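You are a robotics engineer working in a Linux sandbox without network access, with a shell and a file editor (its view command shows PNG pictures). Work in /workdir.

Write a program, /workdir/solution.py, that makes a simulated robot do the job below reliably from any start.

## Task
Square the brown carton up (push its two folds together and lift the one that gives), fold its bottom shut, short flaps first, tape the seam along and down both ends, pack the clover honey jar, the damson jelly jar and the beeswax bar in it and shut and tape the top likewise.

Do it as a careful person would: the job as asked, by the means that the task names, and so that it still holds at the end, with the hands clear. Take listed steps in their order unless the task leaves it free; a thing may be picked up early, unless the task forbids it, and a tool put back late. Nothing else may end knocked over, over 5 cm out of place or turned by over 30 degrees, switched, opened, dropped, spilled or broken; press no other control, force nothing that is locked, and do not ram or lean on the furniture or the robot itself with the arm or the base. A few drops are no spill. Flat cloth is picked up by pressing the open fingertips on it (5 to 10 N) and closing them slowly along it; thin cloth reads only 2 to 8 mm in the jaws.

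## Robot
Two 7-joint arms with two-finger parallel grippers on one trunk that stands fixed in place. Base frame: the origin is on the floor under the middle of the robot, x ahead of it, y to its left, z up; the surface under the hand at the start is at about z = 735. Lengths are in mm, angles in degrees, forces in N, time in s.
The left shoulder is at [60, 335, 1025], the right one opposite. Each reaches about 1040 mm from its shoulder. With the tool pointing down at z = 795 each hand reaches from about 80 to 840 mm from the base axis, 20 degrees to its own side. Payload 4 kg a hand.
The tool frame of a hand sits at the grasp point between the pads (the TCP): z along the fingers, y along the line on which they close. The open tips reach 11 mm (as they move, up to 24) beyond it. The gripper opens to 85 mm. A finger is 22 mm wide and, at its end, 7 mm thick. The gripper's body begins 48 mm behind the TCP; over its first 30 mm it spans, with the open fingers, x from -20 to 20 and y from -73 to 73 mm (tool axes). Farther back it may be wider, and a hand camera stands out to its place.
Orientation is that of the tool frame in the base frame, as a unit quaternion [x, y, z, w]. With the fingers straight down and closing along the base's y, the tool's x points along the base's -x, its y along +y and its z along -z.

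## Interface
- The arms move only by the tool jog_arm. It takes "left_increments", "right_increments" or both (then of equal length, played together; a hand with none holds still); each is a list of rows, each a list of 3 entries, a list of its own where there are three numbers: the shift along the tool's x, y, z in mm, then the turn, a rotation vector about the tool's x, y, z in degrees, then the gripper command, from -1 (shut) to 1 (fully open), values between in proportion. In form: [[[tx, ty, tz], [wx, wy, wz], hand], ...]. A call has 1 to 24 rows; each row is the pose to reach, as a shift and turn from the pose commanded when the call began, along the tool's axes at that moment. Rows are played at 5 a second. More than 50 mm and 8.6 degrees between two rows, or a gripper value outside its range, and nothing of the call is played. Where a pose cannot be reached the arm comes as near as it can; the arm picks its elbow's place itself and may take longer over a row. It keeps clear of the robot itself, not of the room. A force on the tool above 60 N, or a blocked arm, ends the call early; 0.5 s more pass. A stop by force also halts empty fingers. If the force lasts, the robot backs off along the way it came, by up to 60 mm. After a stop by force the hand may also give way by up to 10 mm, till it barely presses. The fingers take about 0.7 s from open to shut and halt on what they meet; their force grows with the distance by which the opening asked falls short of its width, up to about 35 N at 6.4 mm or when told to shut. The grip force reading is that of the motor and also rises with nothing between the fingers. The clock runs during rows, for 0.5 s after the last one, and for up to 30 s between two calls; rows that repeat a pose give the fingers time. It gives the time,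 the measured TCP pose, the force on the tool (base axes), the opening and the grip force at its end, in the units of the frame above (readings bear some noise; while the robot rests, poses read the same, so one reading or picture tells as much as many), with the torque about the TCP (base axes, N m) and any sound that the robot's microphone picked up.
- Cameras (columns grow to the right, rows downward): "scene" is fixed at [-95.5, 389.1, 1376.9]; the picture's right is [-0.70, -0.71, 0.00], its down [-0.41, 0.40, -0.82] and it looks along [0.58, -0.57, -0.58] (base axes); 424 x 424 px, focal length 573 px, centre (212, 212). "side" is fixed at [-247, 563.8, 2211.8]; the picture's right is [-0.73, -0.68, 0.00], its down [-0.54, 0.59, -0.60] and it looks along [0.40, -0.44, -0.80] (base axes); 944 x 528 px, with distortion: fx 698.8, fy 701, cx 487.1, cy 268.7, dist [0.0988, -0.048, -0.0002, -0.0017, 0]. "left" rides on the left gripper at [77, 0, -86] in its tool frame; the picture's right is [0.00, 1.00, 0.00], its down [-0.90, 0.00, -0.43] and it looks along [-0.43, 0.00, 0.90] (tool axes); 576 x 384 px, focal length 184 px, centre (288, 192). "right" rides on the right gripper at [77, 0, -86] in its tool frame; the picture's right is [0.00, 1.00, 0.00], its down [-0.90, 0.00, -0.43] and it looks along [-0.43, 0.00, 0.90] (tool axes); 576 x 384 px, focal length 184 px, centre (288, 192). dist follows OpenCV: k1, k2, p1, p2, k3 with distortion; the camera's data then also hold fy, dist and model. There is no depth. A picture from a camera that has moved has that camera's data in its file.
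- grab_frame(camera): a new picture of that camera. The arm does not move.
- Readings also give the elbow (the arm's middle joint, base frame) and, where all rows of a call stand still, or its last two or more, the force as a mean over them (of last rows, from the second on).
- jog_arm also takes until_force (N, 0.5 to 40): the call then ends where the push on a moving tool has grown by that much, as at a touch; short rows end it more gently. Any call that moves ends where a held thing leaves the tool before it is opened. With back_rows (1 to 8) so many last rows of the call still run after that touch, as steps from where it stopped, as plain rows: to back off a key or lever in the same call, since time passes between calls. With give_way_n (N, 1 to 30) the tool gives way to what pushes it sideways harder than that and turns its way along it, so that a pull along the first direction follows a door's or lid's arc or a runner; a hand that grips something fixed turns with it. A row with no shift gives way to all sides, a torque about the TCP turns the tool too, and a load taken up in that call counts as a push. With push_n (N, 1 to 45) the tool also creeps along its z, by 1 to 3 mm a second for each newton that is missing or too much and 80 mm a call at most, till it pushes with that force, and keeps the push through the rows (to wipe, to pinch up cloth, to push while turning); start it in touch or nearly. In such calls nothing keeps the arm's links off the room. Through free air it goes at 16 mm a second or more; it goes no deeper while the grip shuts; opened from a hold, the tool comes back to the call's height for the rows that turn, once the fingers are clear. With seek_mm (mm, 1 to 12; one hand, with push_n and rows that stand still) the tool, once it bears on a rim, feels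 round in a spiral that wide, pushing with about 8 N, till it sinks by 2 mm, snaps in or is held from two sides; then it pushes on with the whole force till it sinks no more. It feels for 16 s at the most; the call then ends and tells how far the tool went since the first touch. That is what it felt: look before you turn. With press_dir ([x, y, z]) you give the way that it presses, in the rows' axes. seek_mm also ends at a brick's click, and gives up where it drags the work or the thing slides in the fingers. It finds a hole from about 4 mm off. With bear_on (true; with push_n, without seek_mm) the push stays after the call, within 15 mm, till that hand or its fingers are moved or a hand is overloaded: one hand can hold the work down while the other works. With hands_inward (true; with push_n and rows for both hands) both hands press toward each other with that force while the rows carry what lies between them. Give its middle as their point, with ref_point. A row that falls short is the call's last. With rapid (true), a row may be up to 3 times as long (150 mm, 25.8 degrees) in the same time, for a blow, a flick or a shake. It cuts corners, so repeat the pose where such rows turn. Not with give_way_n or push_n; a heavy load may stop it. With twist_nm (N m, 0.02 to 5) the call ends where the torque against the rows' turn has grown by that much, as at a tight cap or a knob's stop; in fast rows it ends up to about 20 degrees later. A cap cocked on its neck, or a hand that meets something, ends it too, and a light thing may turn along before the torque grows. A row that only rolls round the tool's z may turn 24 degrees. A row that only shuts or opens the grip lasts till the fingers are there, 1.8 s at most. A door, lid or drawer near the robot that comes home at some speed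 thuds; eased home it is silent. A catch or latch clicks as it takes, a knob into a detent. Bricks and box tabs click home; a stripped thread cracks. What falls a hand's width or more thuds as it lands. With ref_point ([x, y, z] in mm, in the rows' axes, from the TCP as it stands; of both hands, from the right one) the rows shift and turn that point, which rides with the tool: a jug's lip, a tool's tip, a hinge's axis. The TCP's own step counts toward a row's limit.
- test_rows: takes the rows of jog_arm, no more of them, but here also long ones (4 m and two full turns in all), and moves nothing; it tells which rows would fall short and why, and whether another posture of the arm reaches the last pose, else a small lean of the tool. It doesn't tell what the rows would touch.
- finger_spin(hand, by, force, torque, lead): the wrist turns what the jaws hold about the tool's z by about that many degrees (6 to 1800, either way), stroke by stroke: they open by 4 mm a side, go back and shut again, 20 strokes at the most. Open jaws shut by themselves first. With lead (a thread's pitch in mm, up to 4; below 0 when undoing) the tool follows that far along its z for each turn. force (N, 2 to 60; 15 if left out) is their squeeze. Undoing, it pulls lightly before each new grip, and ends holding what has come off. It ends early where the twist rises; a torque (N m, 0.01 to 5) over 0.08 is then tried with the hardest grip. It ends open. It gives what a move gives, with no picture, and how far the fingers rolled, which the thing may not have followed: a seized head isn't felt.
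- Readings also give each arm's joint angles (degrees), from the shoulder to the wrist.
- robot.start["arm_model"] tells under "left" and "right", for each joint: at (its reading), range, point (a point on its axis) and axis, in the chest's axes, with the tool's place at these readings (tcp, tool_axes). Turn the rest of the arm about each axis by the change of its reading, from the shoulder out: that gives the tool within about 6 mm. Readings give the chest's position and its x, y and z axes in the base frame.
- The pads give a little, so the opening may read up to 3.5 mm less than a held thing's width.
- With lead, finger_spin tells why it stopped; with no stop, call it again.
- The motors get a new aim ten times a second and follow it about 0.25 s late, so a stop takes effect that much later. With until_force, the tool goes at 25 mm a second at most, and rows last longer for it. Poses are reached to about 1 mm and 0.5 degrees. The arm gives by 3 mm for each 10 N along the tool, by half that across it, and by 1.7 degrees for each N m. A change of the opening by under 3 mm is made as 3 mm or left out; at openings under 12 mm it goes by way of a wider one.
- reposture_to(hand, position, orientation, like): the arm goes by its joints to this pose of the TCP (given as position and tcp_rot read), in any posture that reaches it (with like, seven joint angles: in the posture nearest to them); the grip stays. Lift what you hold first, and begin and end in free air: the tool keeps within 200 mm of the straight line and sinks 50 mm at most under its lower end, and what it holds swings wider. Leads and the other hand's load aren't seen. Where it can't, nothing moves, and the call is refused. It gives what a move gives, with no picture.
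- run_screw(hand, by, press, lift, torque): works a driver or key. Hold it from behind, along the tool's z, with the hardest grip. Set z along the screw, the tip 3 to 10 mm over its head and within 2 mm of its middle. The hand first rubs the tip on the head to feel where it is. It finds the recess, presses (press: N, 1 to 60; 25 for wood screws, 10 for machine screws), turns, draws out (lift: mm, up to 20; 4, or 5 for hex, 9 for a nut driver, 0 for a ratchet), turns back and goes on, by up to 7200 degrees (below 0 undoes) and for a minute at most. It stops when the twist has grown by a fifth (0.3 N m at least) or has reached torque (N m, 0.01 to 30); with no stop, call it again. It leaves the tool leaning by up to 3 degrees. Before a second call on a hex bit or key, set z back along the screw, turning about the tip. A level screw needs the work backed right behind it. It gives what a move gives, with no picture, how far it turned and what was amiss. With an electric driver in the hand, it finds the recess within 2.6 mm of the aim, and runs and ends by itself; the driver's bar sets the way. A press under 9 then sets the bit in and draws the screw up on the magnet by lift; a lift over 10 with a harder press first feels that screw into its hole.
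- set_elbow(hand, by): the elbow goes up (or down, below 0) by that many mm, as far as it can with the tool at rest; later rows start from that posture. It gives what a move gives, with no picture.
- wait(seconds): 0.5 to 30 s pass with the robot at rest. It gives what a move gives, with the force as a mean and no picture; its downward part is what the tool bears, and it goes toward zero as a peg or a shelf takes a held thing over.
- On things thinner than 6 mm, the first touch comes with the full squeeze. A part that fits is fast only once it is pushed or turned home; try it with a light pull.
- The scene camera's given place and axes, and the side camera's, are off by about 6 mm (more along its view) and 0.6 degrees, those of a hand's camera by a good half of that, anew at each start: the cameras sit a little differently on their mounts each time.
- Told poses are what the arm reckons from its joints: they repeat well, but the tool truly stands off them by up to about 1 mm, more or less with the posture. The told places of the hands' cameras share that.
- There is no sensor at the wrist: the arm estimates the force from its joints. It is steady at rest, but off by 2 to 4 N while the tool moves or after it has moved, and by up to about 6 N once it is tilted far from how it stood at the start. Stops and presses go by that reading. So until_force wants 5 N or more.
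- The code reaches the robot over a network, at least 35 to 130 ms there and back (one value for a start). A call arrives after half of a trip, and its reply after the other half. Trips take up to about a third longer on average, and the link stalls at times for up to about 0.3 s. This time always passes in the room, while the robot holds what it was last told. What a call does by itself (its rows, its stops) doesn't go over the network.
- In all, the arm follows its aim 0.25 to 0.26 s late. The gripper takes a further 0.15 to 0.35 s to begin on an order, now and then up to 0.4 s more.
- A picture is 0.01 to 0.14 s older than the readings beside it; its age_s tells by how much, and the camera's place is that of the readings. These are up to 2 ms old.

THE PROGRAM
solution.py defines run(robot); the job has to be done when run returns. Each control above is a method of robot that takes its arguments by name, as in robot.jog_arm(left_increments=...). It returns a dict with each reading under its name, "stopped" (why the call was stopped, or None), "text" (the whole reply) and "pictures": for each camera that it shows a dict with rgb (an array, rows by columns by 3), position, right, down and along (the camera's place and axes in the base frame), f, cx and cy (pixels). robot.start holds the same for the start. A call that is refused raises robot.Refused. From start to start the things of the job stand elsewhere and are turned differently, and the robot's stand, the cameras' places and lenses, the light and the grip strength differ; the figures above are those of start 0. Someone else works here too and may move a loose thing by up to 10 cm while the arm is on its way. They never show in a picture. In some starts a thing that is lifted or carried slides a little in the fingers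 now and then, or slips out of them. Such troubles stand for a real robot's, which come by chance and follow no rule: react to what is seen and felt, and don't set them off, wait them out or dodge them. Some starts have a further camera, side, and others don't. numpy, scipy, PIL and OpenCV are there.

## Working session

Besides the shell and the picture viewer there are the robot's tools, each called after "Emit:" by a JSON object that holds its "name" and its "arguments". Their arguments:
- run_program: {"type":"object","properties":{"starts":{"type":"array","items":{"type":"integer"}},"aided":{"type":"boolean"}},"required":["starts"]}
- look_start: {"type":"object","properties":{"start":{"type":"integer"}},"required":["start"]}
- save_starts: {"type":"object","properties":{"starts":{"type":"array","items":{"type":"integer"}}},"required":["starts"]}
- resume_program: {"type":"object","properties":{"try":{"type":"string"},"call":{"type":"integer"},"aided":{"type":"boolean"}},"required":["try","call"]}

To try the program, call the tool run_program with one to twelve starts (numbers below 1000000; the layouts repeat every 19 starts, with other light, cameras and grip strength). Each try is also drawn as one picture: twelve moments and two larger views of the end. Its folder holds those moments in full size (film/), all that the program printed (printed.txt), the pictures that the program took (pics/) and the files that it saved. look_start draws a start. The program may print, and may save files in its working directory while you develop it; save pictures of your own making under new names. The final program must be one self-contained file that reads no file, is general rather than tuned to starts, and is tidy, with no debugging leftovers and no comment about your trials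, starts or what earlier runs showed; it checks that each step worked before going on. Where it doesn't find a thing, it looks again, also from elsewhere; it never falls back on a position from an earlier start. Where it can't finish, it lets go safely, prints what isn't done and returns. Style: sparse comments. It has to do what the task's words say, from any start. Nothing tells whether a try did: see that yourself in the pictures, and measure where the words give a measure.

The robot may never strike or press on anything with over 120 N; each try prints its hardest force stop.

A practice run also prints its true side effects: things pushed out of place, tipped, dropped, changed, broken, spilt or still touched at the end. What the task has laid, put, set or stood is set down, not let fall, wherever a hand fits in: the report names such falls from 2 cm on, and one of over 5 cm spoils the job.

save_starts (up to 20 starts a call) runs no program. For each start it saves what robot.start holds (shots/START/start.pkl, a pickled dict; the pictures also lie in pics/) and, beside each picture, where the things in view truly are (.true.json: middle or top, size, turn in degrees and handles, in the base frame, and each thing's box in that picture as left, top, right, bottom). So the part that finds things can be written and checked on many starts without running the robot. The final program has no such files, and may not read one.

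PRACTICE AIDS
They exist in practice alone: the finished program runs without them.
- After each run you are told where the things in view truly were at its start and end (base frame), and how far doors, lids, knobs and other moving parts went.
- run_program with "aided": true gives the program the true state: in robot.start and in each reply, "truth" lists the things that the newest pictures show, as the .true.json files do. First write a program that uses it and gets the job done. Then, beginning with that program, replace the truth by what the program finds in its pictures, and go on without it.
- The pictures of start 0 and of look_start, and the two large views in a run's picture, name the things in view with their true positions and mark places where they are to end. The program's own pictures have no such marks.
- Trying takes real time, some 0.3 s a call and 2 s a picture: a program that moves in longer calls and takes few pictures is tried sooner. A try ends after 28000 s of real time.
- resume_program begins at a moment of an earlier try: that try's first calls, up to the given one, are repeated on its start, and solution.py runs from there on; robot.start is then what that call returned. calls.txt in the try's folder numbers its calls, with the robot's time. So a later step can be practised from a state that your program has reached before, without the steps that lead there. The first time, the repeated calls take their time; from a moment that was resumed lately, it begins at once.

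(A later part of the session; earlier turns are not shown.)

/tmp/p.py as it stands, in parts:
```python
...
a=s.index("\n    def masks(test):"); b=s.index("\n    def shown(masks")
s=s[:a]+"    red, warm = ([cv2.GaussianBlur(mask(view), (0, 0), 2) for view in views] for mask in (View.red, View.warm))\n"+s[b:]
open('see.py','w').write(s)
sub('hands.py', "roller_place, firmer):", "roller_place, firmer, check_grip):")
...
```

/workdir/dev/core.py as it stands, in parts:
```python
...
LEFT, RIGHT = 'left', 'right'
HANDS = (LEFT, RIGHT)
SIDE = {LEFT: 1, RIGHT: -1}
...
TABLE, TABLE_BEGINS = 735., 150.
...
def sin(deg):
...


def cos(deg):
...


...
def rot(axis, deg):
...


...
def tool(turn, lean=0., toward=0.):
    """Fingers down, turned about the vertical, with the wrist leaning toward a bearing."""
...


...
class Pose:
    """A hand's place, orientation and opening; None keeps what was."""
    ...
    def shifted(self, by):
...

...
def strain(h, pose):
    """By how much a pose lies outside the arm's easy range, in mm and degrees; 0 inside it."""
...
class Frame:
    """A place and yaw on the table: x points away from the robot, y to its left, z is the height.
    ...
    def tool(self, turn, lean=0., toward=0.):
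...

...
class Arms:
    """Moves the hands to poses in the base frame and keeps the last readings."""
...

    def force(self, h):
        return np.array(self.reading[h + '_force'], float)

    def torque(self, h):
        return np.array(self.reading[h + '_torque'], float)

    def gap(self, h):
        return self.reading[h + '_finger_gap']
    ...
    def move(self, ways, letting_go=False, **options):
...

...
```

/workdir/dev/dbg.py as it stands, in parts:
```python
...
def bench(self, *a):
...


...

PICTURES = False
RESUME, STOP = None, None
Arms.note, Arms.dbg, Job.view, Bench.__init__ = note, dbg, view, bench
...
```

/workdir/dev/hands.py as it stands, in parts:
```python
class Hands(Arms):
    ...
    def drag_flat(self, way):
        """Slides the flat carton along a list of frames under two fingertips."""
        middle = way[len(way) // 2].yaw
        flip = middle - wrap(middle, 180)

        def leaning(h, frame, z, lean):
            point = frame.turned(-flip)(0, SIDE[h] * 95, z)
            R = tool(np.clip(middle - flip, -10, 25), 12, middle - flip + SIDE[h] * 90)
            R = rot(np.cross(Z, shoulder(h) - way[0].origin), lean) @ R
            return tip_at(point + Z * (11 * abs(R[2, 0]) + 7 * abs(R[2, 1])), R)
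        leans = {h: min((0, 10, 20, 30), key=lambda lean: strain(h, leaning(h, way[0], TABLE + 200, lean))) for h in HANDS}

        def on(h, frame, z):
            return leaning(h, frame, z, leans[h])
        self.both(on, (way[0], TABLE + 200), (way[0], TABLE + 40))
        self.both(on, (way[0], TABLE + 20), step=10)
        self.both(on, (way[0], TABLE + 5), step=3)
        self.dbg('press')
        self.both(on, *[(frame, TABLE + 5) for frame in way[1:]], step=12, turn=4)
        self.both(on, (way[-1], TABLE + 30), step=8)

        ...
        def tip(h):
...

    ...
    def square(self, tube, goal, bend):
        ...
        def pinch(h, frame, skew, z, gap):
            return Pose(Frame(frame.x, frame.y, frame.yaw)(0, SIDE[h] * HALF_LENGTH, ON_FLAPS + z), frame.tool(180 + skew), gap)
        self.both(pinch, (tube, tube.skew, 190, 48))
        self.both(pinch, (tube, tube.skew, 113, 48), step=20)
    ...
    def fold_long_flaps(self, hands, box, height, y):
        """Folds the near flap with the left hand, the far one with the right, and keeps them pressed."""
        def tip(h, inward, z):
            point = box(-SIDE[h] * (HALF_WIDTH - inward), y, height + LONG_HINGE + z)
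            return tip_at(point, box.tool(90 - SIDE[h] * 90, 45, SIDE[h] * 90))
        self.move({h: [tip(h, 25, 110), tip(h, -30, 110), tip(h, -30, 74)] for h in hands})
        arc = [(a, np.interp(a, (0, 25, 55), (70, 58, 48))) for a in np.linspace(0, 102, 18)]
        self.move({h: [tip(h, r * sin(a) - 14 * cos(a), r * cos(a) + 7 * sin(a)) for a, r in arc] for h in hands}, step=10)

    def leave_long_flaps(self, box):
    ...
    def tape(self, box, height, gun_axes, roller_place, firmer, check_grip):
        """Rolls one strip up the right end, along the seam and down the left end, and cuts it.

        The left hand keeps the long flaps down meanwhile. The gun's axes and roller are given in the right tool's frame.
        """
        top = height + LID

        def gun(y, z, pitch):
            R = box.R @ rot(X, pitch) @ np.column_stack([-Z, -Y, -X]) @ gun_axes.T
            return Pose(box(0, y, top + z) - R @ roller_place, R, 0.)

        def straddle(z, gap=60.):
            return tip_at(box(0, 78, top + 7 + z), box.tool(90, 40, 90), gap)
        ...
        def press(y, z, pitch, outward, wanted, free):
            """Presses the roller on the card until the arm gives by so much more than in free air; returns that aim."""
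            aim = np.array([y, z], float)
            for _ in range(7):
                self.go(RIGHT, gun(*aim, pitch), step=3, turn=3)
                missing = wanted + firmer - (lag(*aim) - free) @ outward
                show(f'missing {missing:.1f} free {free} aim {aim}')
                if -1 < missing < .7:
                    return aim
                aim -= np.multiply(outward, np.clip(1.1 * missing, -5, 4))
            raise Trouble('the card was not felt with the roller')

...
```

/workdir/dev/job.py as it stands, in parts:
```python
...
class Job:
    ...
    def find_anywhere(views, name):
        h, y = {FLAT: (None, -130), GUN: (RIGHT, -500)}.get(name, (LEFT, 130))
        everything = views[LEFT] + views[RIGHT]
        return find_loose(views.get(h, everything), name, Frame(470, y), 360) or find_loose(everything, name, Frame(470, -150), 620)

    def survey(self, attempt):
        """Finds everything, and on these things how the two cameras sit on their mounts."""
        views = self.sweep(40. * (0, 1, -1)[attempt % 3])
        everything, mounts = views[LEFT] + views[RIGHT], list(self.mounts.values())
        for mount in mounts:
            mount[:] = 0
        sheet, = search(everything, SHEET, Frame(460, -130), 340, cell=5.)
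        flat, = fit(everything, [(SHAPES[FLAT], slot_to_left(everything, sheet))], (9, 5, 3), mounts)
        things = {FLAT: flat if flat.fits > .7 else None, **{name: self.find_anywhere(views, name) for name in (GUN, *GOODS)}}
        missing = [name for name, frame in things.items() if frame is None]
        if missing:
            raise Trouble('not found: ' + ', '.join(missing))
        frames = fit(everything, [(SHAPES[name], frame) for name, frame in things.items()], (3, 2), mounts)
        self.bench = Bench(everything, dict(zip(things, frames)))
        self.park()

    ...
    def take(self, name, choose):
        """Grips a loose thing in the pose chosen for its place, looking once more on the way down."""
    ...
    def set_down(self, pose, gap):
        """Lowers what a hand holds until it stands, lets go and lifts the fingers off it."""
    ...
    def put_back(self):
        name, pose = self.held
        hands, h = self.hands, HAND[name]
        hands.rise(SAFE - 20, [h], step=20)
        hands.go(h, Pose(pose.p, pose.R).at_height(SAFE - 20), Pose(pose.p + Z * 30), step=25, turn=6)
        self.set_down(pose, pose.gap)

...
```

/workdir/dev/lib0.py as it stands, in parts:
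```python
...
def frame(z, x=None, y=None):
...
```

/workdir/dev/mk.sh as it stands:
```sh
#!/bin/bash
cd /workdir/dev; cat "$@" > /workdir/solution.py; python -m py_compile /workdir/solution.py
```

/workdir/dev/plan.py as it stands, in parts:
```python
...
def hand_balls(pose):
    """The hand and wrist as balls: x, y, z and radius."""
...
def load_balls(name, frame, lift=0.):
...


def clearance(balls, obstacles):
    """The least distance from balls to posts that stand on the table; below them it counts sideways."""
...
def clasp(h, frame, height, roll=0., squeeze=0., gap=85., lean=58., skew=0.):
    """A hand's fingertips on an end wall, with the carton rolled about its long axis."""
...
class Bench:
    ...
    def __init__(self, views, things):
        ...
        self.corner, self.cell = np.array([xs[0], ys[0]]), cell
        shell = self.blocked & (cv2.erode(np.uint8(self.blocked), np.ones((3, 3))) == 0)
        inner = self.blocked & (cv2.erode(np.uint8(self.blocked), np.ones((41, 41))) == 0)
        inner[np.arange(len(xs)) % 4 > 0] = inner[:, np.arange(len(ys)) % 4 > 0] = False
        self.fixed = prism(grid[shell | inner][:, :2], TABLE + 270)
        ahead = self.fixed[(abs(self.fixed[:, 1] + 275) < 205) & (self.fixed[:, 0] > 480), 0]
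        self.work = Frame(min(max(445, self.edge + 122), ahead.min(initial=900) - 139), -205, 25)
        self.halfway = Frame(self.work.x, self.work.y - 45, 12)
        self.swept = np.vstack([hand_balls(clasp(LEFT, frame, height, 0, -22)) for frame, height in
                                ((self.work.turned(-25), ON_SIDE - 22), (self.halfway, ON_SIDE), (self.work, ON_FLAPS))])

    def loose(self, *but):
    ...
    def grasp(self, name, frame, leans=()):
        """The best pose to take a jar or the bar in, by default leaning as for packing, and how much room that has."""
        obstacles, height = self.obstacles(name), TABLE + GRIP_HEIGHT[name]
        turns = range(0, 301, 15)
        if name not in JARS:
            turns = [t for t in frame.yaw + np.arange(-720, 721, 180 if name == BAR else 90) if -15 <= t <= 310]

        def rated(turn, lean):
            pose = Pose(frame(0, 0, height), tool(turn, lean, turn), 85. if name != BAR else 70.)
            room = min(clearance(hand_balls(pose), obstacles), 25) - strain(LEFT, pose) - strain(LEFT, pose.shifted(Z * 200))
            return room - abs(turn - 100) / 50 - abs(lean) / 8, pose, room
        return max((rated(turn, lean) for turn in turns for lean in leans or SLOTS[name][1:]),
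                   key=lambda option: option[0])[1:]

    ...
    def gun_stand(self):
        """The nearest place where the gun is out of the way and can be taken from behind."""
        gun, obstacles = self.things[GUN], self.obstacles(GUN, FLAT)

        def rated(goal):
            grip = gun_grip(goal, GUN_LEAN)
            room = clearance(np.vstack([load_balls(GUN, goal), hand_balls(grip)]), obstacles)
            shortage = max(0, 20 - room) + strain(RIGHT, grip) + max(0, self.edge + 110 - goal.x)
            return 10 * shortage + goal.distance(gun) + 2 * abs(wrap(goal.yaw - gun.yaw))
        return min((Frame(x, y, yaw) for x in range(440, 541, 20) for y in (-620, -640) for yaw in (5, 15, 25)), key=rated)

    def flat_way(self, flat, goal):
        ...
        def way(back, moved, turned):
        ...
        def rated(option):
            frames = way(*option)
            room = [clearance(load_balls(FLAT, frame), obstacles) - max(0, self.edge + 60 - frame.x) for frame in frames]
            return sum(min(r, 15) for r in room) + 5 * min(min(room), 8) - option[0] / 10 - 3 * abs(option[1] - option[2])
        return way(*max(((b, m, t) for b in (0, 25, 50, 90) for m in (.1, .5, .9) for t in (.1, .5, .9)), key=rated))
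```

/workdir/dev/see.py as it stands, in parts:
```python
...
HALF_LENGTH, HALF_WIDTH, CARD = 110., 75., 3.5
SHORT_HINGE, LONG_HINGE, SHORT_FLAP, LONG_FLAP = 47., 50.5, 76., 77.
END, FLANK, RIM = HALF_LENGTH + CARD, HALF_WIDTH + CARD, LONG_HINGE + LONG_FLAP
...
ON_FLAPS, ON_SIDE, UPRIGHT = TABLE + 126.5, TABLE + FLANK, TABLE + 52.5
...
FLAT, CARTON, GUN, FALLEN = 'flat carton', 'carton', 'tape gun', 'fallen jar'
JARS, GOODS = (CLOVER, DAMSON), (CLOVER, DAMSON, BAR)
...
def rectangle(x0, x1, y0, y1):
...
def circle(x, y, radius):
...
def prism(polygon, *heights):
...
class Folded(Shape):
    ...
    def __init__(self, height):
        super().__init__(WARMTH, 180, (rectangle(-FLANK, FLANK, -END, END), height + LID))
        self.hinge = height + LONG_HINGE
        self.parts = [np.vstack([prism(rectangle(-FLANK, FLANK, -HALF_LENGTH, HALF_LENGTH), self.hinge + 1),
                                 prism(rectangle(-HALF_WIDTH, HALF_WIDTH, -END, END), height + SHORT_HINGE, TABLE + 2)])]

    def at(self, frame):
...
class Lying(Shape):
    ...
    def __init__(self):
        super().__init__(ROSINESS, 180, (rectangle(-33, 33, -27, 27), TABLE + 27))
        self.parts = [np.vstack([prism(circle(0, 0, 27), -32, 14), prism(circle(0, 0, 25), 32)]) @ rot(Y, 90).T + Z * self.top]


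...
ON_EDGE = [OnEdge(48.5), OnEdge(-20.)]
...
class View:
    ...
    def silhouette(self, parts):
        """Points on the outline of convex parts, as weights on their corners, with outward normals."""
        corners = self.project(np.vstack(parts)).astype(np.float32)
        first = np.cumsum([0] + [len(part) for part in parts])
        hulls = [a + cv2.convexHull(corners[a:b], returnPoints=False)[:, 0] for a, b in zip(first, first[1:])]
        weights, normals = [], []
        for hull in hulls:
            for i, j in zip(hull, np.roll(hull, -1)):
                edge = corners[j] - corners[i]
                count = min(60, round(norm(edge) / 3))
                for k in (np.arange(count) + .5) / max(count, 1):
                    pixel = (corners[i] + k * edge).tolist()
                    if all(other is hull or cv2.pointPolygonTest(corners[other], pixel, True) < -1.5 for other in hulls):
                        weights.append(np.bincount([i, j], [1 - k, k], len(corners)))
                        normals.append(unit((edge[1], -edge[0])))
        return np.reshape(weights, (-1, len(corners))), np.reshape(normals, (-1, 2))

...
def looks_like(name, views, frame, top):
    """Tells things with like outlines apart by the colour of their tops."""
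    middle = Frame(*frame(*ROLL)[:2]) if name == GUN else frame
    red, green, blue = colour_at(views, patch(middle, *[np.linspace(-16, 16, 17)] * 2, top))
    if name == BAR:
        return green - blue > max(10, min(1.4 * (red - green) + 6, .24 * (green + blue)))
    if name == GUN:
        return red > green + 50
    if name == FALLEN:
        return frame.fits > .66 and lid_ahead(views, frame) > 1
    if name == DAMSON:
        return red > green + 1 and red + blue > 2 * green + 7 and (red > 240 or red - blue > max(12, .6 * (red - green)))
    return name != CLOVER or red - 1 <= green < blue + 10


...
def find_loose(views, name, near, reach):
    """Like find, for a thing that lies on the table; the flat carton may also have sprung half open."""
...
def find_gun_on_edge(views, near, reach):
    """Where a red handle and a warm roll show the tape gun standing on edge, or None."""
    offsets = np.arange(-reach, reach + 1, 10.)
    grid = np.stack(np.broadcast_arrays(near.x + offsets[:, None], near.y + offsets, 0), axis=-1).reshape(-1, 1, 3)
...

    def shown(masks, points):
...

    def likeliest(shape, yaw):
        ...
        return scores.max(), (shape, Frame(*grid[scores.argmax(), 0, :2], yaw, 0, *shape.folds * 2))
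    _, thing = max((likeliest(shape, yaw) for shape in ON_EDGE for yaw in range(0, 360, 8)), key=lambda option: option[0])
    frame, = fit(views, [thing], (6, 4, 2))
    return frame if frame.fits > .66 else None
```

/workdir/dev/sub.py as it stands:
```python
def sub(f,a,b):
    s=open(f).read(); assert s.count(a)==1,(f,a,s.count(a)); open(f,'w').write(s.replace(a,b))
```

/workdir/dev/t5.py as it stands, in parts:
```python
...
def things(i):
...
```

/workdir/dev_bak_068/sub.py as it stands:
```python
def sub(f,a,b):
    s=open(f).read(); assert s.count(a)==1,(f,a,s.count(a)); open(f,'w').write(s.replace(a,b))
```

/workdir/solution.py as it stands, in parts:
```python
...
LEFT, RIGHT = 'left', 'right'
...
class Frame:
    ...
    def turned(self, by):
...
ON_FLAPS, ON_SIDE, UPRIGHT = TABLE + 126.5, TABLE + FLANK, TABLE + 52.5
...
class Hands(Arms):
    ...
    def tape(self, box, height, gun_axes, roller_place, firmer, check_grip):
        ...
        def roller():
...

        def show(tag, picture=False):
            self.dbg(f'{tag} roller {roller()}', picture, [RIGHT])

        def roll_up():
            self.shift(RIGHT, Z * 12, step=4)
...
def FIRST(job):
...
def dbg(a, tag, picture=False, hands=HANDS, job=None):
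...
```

View /workdir/runs/071_start60/film.png

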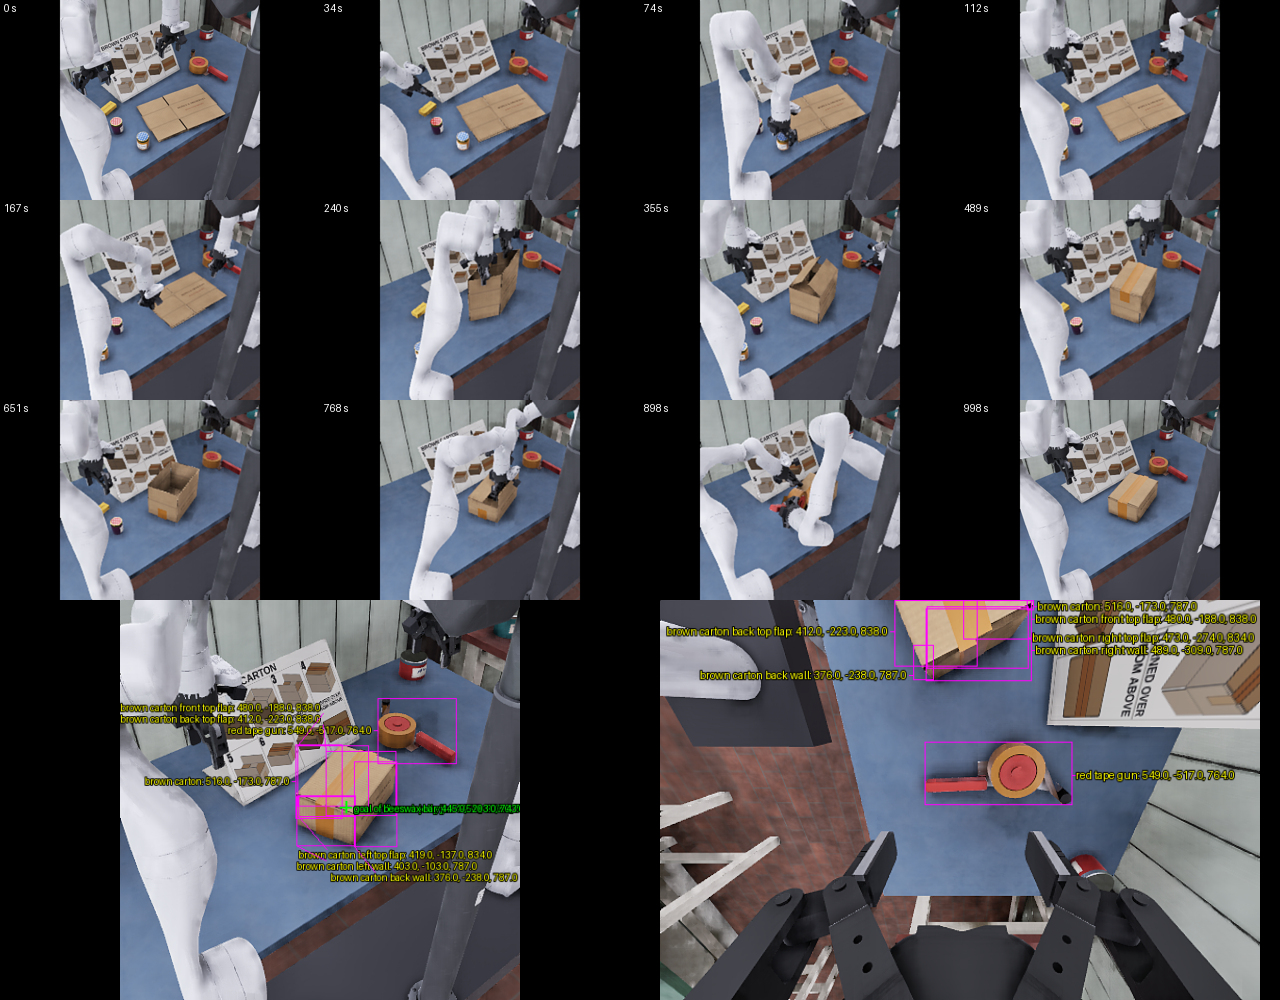

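```bash
cd /workdir; grep -n "fallen\|stood\|STEP\|LOST\|trouble\]" runs/071_start60/log.txt | cut -c1-200; cat runs/071_start60/printed.txt
```

```text
1:[STEP pack the clover honey jar #7] t=559.7 n=271
20:   LOST 586.1 stopped in row 7 (left hand): th move rise put_in
21:[trouble] t=586.1 n=290 thud
70:[STEP pack the damson jelly jar #8] t=645.0 n=325
94:[STEP pack the beeswax bar #9] t=694.2 n=354
116:[STEP fold the top #10] t=746.6 n=383
133:[STEP tape the top #11] t=805.2 n=403
192:[STEP put the tape gun back #12] t=957.8 n=475
Trouble at "pack the clover honey jar": stopped in row 7 (left hand): the held thing left the tool; the commanded pose is now the measured one
Done.
real 707
```

```bash
cd /workdir; sed -n 18,70p runs/071_start60/log.txt | cut -c1-230; cat dev/hook_topple.py
```

```text
[gripped] t=583.0 n=288
   l [382.2 236.  787.5] lag [0.2 0.2 0.5] F [ 0.4  0.1 -0.3] T [-0.   0.1  0.2] 53.9 21 39 -11 115 30 46 20
   LOST 586.1 stopped in row 7 (left hand): th move rise put_in
[trouble] t=586.1 n=290 thud
   l [381.8 235.9 953.8] lag [0. 0. 0.] F [ 0.4  0.7 -2.4] T [-0.1  0.1  0.1] 48.0 17 20 -17 104 20 72 33
   r [ 470.1 -469.4 1065.2] lag [0. 0. 0.] F [ 0.8 -0.2  0.6] T [ 0.2  0.1 -0. ] 85.2 -54 26 -55 81 21 84 90
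   ST5 bbf=90 btf=0 ftf=1 lbf=90 ltf=0 lw=88 rbf=90 rtf=-0 | box [ 445.5 -205.   787. ] 22.9 | brown [515, -172, 787] -67 90 | clover [394, 243, 768] -152 0 | damson [464, 112, 768] -32 0 | beeswax [622, 114, 747] 107 0 | red [542
Traceback (most recent call last):
  File "solution.py", line 1675, in persist
    step(attempt)
    ~~~~^^^^^^^^^
  File "solution.py", line 1589, in pack
    self.put_in(name, box)
    ~~~~~~~~~~~^^^^^^^^^^^
  File "solution.py", line 1603, in put_in
    hands.rise(high.p[2], [LEFT], step=25)
    ~~~~~~~~~~^^^^^^^^^^^^^^^^^^^^^^^^^^^^
  File "solution.py", line 284, in rise
    self.move(ways, **options)
    ~~~~~~~~~^^^^^^^^^^^^^^^^^
  File "solution.py", line 269, in move
    raise Trouble(stopped)
<run_path>.Trouble: stopped in row 7 (left hand): the held thing left the tool; the commanded pose is now the measured one

[parked] t=594.0 n=297
   l [ 470.2  129.9 1065.4] lag [ 0.2 -0.1  0.4] F [-2.3 -0.2 -0.6] T [ 0.  -0.3  0.1] 85.2 10 22 -25 77 10 82 56
   r [ 470.1 -469.4 1065.3] lag [0.1 0.6 0.3] F [0.3 0.  0.9] T [ 0.1 -0.  -0.1] 85.2 -54 26 -55 81 21 84 90
   ST6 bbf=90 btf=0 ftf=1 lbf=90 ltf=0 lw=88 rbf=90 rtf=-0 | box [ 445.5 -205.   787. ] 22.9 | brown [515, -172, 787] -67 90 | clover [394, 243, 768] -152 0 | damson [464, 112, 768] -32 0 | beeswax [622, 114, 747] 107 0 | red [542
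   find clover honey jar 393.7 244.8 -0.5 sk 0.0 fits 1.00 seen 1.00
   find beeswax bar 621.9 115.2 -72.7 sk -0.0 fits 1.00 seen 1.00
   find damson jelly jar 464.4 113.2 -3.1 sk 0.0 fits 1.00 seen 1.00
   ST7 bbf=90 btf=0 fbf=90 ftf=1 lbf=90 ltf=0 lw=88 rbf=90 rtf=-0 | box [ 445.5 -205.   787. ] 22.9 | brown [515, -172, 787] -67 90 | clover [394, 243, 768] -152 0 | damson [464, 112, 768] -32 0 | beeswax [622, 114, 747] 107 0
   find carton 444.7 -204.1 22.9 sk 0.0 fits 0.85 seen 1.00
[parked] t=602.6 n=303
   l [ 470.2  129.9 1065.4] lag [ 0.2 -0.1  0.4] F [-2.2  0.3 -0.1] T [-0.1 -0.3  0.1] 85.2 10 22 -25 77 10 82 56
   r [ 470.2 -468.9 1065. ] lag [0.2 1.1 0. ] F [1.6 0.  0.3] T [ 0.1  0.2 -0.1] 85.2 -48 23 -44 81 16 82 94
   ST8 bbf=90 btf=0 fbf=90 ftf=1 ltf=0 rbf=90 rtf=-0 | brown [515, -172, 787] -67 90 | clover [394, 243, 768] -152 0 | damson [464, 112, 768] -32 0 | beeswax [622, 114, 747] 107 0 | red [542, -619, 764] 5 0
   find beeswax bar None
   find damson jelly jar None
   find clover honey jar 394.5 244.7 2.2 sk -0.0 fits 0.88 seen 1.00
   ST9 bbf=90 btf=0 ftf=1 lbf=90 ltf=0 lw=88 rbf=90 rtf=-0 | box [ 445.5 -205.   787. ] 22.9 | brown [515, -172, 787] -67 90 | clover [394, 243, 768] -152 0 | damson [464, 112, 768] -32 0 | beeswax [622, 114, 747] 107 0 | red [542
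[again clover honey jar 1.7 1.00 1.00] t=609.8 n=309
   l [394.7 244.8 886.9] lag [ 0.2  0.1 -0.1] F [ 1.3 -0.8 -1.2] T [0.3 0.2 0.3] 85.2 14 28 -18 109 25 62 28
[gripped] t=618.6 n=312
   l [394.7 244.8 786.8] lag [ 0.2  0.1 -0.2] F [-0.2  0.4  1.1] T [-0.1  0.   0.2] 53.6 18 39 -13 114 32 47 20
[set] t=632.8 n=317
   l [ 414.4 -132.5  794.1] lag [-0.1  0.2  1.1] F [-0.8  1.9  0.9] T [-0.2 -0.1  0.2] 53.6 50 68 -16 41 18 92 6
[parked] t=641.6 n=322
   l [ 469.8  130.4 1064.7] lag [-0.2  0.4 -0.3] F [-0.3 -0.6 -1.2] T [ 0.  -0.1  0.2] 85.2 7 23 -28 77 10 83 55
   r [ 470.1 -469.2 1064.8] lag [ 0.1  0.8 -0.2] F [0.9 0.7 1.2] T [ 0.   0.3 -0.1] 85.2 -49 23 -46 81 17 83 93
   ST10 bbf=90 btf=0 fbf=90 ftf=1 lbf=90 ltf=0 lw=88 rbf=90 rtf=-0 | box [ 445.5 -205.   787. ] 22.9 | brown [515, -172, 787] -67 90 | clover [416, -134, 775] -145 0 | damson [464, 112, 768] -32 0 | beeswax [622, 114, 747] 107 0
   find carton 444.6 -204.3 22.9 sk 0.0 fits 0.87 seen 1.00
[STEP pack the damson jelly jar #8] t=645.0 n=325


def drops(self):
    hands = self.hands
    self.persist('find', self.survey)
    self.make_room()
    seed = int(abs(self.robot.start['left_position'][0]) * 10)
    def seen(name):
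        t = truth(self.robot.grab_frame(camera='scene')).get(name) or truth(self.robot.grab_frame(camera=LEFT)).get(name)
        return t and (t['centre'], t.get('yaw'), t.get('tilt'))
    for j, name in enumerate(JARS * 2):
        try:
            self.park(); self.make_room()
            _, pose = self.take(name, lambda frame: self.bench.grasp(name, frame)[0])
            hands.shift(LEFT, Z * 12, step=5)
            hands.shift(LEFT, Z * 45, step=25)
            hands.go(LEFT, Pose(R=rot(pose.R[:, 1], (55 if name == CLOVER else -55)) @ pose.R))
            hands.attempt({LEFT: [Pose(gap=60.)] * 8}); self.held = None
            hands.wait(3); self.recovered()
            print(name[:6], 'dropped', seen(name))
            try: f = self.locate(name, 90)
            except Trouble as t:
                print('   retry', t); self.hands.dbg('trouble', True); self.recovered(); f = self.locate(name, 90)
            print('   then', seen(name), round(f.x), round(f.y))
        except Trouble as t:
            print('stop at', name, t); self.hands.dbg('trouble', True); self.recovered(); print('   now', seen(name))
Job.run = drops
```

```bash
cd /workdir/dev; cat > final.py <<'E'
import re, ast
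src = ''.join(open(f'/workdir/dev/{f}.py').read() for f in ('core', 'see', 'plan', 'hands', 'job'))
src = src.replace("""        def show(tag, picture=False):
            self.dbg(f'{tag} roller {roller()}', picture, [RIGHT])

""", '')
lines = [l for l in src.split('\n') if not re.match(r'\s*((self\.|hands\.|self\.hands\.)dbg\(|show\(|steps = steps\[FIRST)', l)]
src = '\n'.join(lines)
assert 'dbg' not in src and 'FIRST' not in src
ast.parse(src)
open('/workdir/solution.py', 'w').write(src.rstrip('\n') + '\n')
E
python final.py; cd ..; wc solution.py; python -m pyflakes solution.py 2>&1 | head; awk 'length>125' solution.py | wc -l; awk 'length>120' solution.py | wc -l; grep -n "#" solution.py
```

```text
 1639  9690 79068 solution.py
python3.13: No module named pyflakes
4
16
294:# The carton, measured from the middle of its walls.
302:# The tape gun: x from handle to roller, y toward the roll.
709:# Where each thing goes along the carton, and how the hand leans to fit in there.
970:        # A fingertip that lifts off stops the call and slackens the clasp: clasp again and go on.
1140:            # Left to itself, the elbow would now swing back over the shoulder toward the trunk.
```

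```bash
cd /workdir; cat > dev/lint.py <<'E'
import ast, re, collections
src = open('/workdir/solution.py').read(); t = ast.parse(src)
words = collections.Counter(re.findall(r'[A-Za-z_]\w*', src))
for n in ast.walk(t):
    if isinstance(n, (ast.FunctionDef, ast.ClassDef)) and words[n.name] < 2: print('unused def', n.name)
    if isinstance(n, ast.Name) and isinstance(n.ctx, ast.Store) and words[n.id] < 2: print('unused name', n.id)
    if isinstance(n, ast.Attribute) and isinstance(n.ctx, ast.Store) and words[n.attr] < 2: print('unused attr', n.attr)
for f in ast.walk(t):
    if isinstance(f, ast.FunctionDef):
        st = {n.id for n in ast.walk(f) if isinstance(n, ast.Name) and isinstance(n.ctx, ast.Store)} | {a.arg for a in f.args.args}
        ld = {n.id for n in ast.walk(f) if isinstance(n, ast.Name) and isinstance(n.ctx, ast.Load)}
        if st - ld - {'_', 'self'}: print(f.name, 'unused', st - ld - {'_', 'self'})
for i, l in enumerate(src.split('\n'), 1):
    if len(l) > 120: print(i, len(l))
E
python dev/lint.py; grep -n "\.torque(\|\.force(" solution.py
```

```text
unused def __call__
unused def torque
unused name SHORT_FLAP
ready_gun unused {'attempt'}
stand_up unused {'attempt'}
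square_up unused {'attempt'}
put_in unused {'pose'}
tidy unused {'attempt'}
recovered unused {'name'}
359 121
404 127
498 121
648 121
695 122
794 121
816 125
870 123
883 121
884 122
901 123
1008 128
1033 123
1091 121
1223 132
1233 126
```

```bash
cd /workdir/dev; cat > /tmp/ed.py <<'E'
from sub import sub
sub('core.py', """    def force(self, h):
        return np.array(self.reading[h + '_force'], float)

    def torque(self, h):
        return np.array(self.reading[h + '_torque'], float)

""", "")
sub('dbg.py', "PICTURES = False\n", """Arms.force = lambda self, h: np.array(self.reading[h + '_force'], float)
Arms.torque = lambda self, h: np.array(self.reading[h + '_torque'], float)
PICTURES = False
""")
sub('see.py', "SHORT_HINGE, LONG_HINGE, SHORT_FLAP, LONG_FLAP = 47., 50.5, 76., 77.", "SHORT_HINGE, LONG_HINGE, LONG_FLAP = 47., 50.5, 77.")
sub('job.py', "        _, pose = self.take(name, lambda frame: self.bench.grasp(name, frame)[0])\n        goal =", "        self.take(name, lambda frame: self.bench.grasp(name, frame)[0])\n        goal =")
sub('job.py', """                    name, pose = self.held
                    self.set_down(pose, pose.gap)""", """                    _, pose = self.held
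                    self.set_down(pose, pose.gap)""")
sub('see.py', """        self.parts = [np.vstack([prism(rectangle(-FLANK, FLANK, -HALF_LENGTH, HALF_LENGTH), self.hinge + 1),
                                 prism(rectangle(-HALF_WIDTH, HALF_WIDTH, -END, END), height + SHORT_HINGE, TABLE + 2)])]
""", """        flanks = prism(rectangle(-FLANK, FLANK, -HALF_LENGTH, HALF_LENGTH), self.hinge + 1)
        ends = prism(rectangle(-HALF_WIDTH, HALF_WIDTH, -END, END), height + SHORT_HINGE, TABLE + 2)
        self.parts = [np.vstack([flanks, ends])]
""")
sub('see.py', """        self.parts = [np.vstack([prism(circle(0, 0, 27), -32, 14), prism(circle(0, 0, 25), 32)]) @ rot(Y, 90).T + Z * self.top]
""", """        upright = np.vstack([prism(circle(0, 0, 27), -32, 14), prism(circle(0, 0, 25), 32)])
        self.parts = [upright @ rot(Y, 90).T + Z * self.top]
""")
sub('see.py', """                    if all(other is hull or cv2.pointPolygonTest(corners[other], pixel, True) < -1.5 for other in hulls):
""", """                    others = (corners[other] for other in hulls if other is not hull)
                    if all(cv2.pointPolygonTest(other, pixel, True) < -1.5 for other in others):
""")
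sub('see.py', """        return red > green + 1 and red + blue > 2 * green + 7 and (red > 240 or red - blue > max(12, .6 * (red - green)))
""", """        rosy = red > green + 1 and red + blue > 2 * green + 7
        return rosy and (red > 240 or red - blue > max(12, .6 * (red - green)))
""")
sub('see.py', """    _, thing = max((likeliest(shape, yaw) for shape in ON_EDGE for yaw in range(0, 360, 8)), key=lambda option: option[0])
""", """    options = [likeliest(shape, yaw) for shape in ON_EDGE for yaw in range(0, 360, 8)]
    _, thing = max(options, key=lambda option: option[0])
""")
sub('plan.py', """        \"\"\"The best pose to take a jar or the bar in, by default leaning as for packing, and how much room that has.\"\"\"
""", """        \"\"\"The best pose to take a jar or the bar in, by default leaning as for packing, and the room it has.\"\"\"
""")
sub('plan.py', """            room = min(clearance(hand_balls(pose), obstacles), 25) - strain(LEFT, pose) - strain(LEFT, pose.shifted(Z * 200))
""", """            room = min(clearance(hand_balls(pose), obstacles), 25)
            room -= strain(LEFT, pose) + strain(LEFT, pose.shifted(Z * 200))
""")
sub('plan.py', """        return min((Frame(x, y, yaw) for x in range(440, 541, 20) for y in (-620, -640) for yaw in (5, 15, 25)), key=rated)
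""", """        goals = [Frame(x, y, yaw) for x in range(440, 541, 20) for y in (-620, -640) for yaw in (5, 15, 25)]
        return min(goals, key=rated)
""")
sub('plan.py', """            room = [clearance(load_balls(FLAT, frame), obstacles) - max(0, self.edge + 60 - frame.x) for frame in frames]
            return sum(min(r, 15) for r in room) + 5 * min(min(room), 8) - option[0] / 10 - 3 * abs(option[1] - option[2])
""", """            room = [clearance(load_balls(FLAT, f), obstacles) - max(0, self.edge + 60 - f.x) for f in frames]
            return sum(min(r, 15) for r in room) + 5 * min(min(room), 8) - back / 10 - 3 * abs(moved - turned)
""")
sub('plan.py', """            frames = way(*option)
""", """            back, moved, turned = option
            frames = way(back, moved, turned)
""")
sub('hands.py', """        leans = {h: min((0, 10, 20, 30), key=lambda lean: strain(h, leaning(h, way[0], TABLE + 200, lean))) for h in HANDS}
""", """        leans = {h: min((0, 10, 20, 30), key=lambda lean: strain(h, leaning(h, way[0], TABLE + 200, lean)))
                 for h in HANDS}
""")
sub('hands.py', """            return Pose(Frame(frame.x, frame.y, frame.yaw)(0, SIDE[h] * HALF_LENGTH, ON_FLAPS + z), frame.tool(180 + skew), gap)
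""", """            return Pose(frame(0, SIDE[h] * HALF_LENGTH, ON_FLAPS + z), frame.tool(180 + skew), gap)
""")
sub('hands.py', """        self.move({h: [tip(h, r * sin(a) - 14 * cos(a), r * cos(a) + 7 * sin(a)) for a, r in arc] for h in hands}, step=10)
""", """        arc = [(r * sin(a) - 14 * cos(a), r * cos(a) + 7 * sin(a)) for a, r in arc]
        self.move({h: [tip(h, *point) for point in arc] for h in hands}, step=10)
""")
sub('hands.py', """        The left hand keeps the long flaps down meanwhile. The gun's axes and roller are given in the right tool's frame.
""", """        The left hand keeps the long flaps down. The gun's axes and roller are given in the right tool's frame.
""")
sub('hands.py', """            \"\"\"Presses the roller on the card until the arm gives by so much more than in free air; returns that aim.\"\"\"
""", """            \"\"\"Presses the roller on until the arm gives by so much more than in free air; returns that aim.\"\"\"
""")
sub('job.py', """        everything = views[LEFT] + views[RIGHT]
        return find_loose(views.get(h, everything), name, Frame(470, y), 360) or find_loose(everything, name, Frame(470, -150), 620)
""", """        everything = views[LEFT] + views[RIGHT]
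        return (find_loose(views.get(h, everything), name, Frame(470, y), 360)
                or find_loose(everything, name, Frame(470, -150), 620))
""")
sub('job.py', """        things = {FLAT: flat if flat.fits > .7 else None, **{name: self.find_anywhere(views, name) for name in (GUN, *GOODS)}}
""", """        things = {FLAT: flat if flat.fits > .7 else None}
        things.update({name: self.find_anywhere(views, name) for name in (GUN, *GOODS)})
""")
E
python /tmp/ed.py 2>&1 || PYTHONPATH=. python /tmp/ed.py; python final.py; python lint.py
```

```text
Traceback (most recent call last):
  File "/tmp/ed.py", line 1, in <module>
    from sub import sub
ModuleNotFoundError: No module named 'sub'
unused def __call__
ready_gun unused {'attempt'}
stand_up unused {'attempt'}
square_up unused {'attempt'}
tidy unused {'attempt'}
793 121
```

```bash
cd /workdir/dev; sed -n 793p ../solution.py; python - <<'E'
from sub import sub
sub('plan.py', '''"""The best pose to take a jar or the bar in, by default leaning as for packing, and the room it has."""''', '''"""The best pose to take a jar or the bar in, by default leaning as for packing, and its room."""''')
E
python final.py; python lint.py; sed -n 793p ../solution.py
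```

```text
                                ((self.work.turned(-25), ON_SIDE - 22), (self.halfway, ON_SIDE), (self.work, ON_FLAPS))])
unused def __call__
ready_gun unused {'attempt'}
stand_up unused {'attempt'}
square_up unused {'attempt'}
tidy unused {'attempt'}
793 121
                                ((self.work.turned(-25), ON_SIDE - 22), (self.halfway, ON_SIDE), (self.work, ON_FLAPS))])
```

```bash
cd /workdir/dev; python - <<'E'
from sub import sub
sub('plan.py', """        self.swept = np.vstack([hand_balls(clasp(LEFT, frame, height, 0, -22)) for frame, height in
                                ((self.work.turned(-25), ON_SIDE - 22), (self.halfway, ON_SIDE), (self.work, ON_FLAPS))])
""", """        clasps = (self.work.turned(-25), ON_SIDE - 22), (self.halfway, ON_SIDE), (self.work, ON_FLAPS)
        self.swept = np.vstack([hand_balls(clasp(LEFT, frame, height, 0, -22)) for frame, height in clasps])
""")
E
python final.py; python lint.py; cp ../solution.py ../sol072.py
```

```text
unused def __call__
ready_gun unused {'attempt'}
stand_up unused {'attempt'}
square_up unused {'attempt'}
tidy unused {'attempt'}
```

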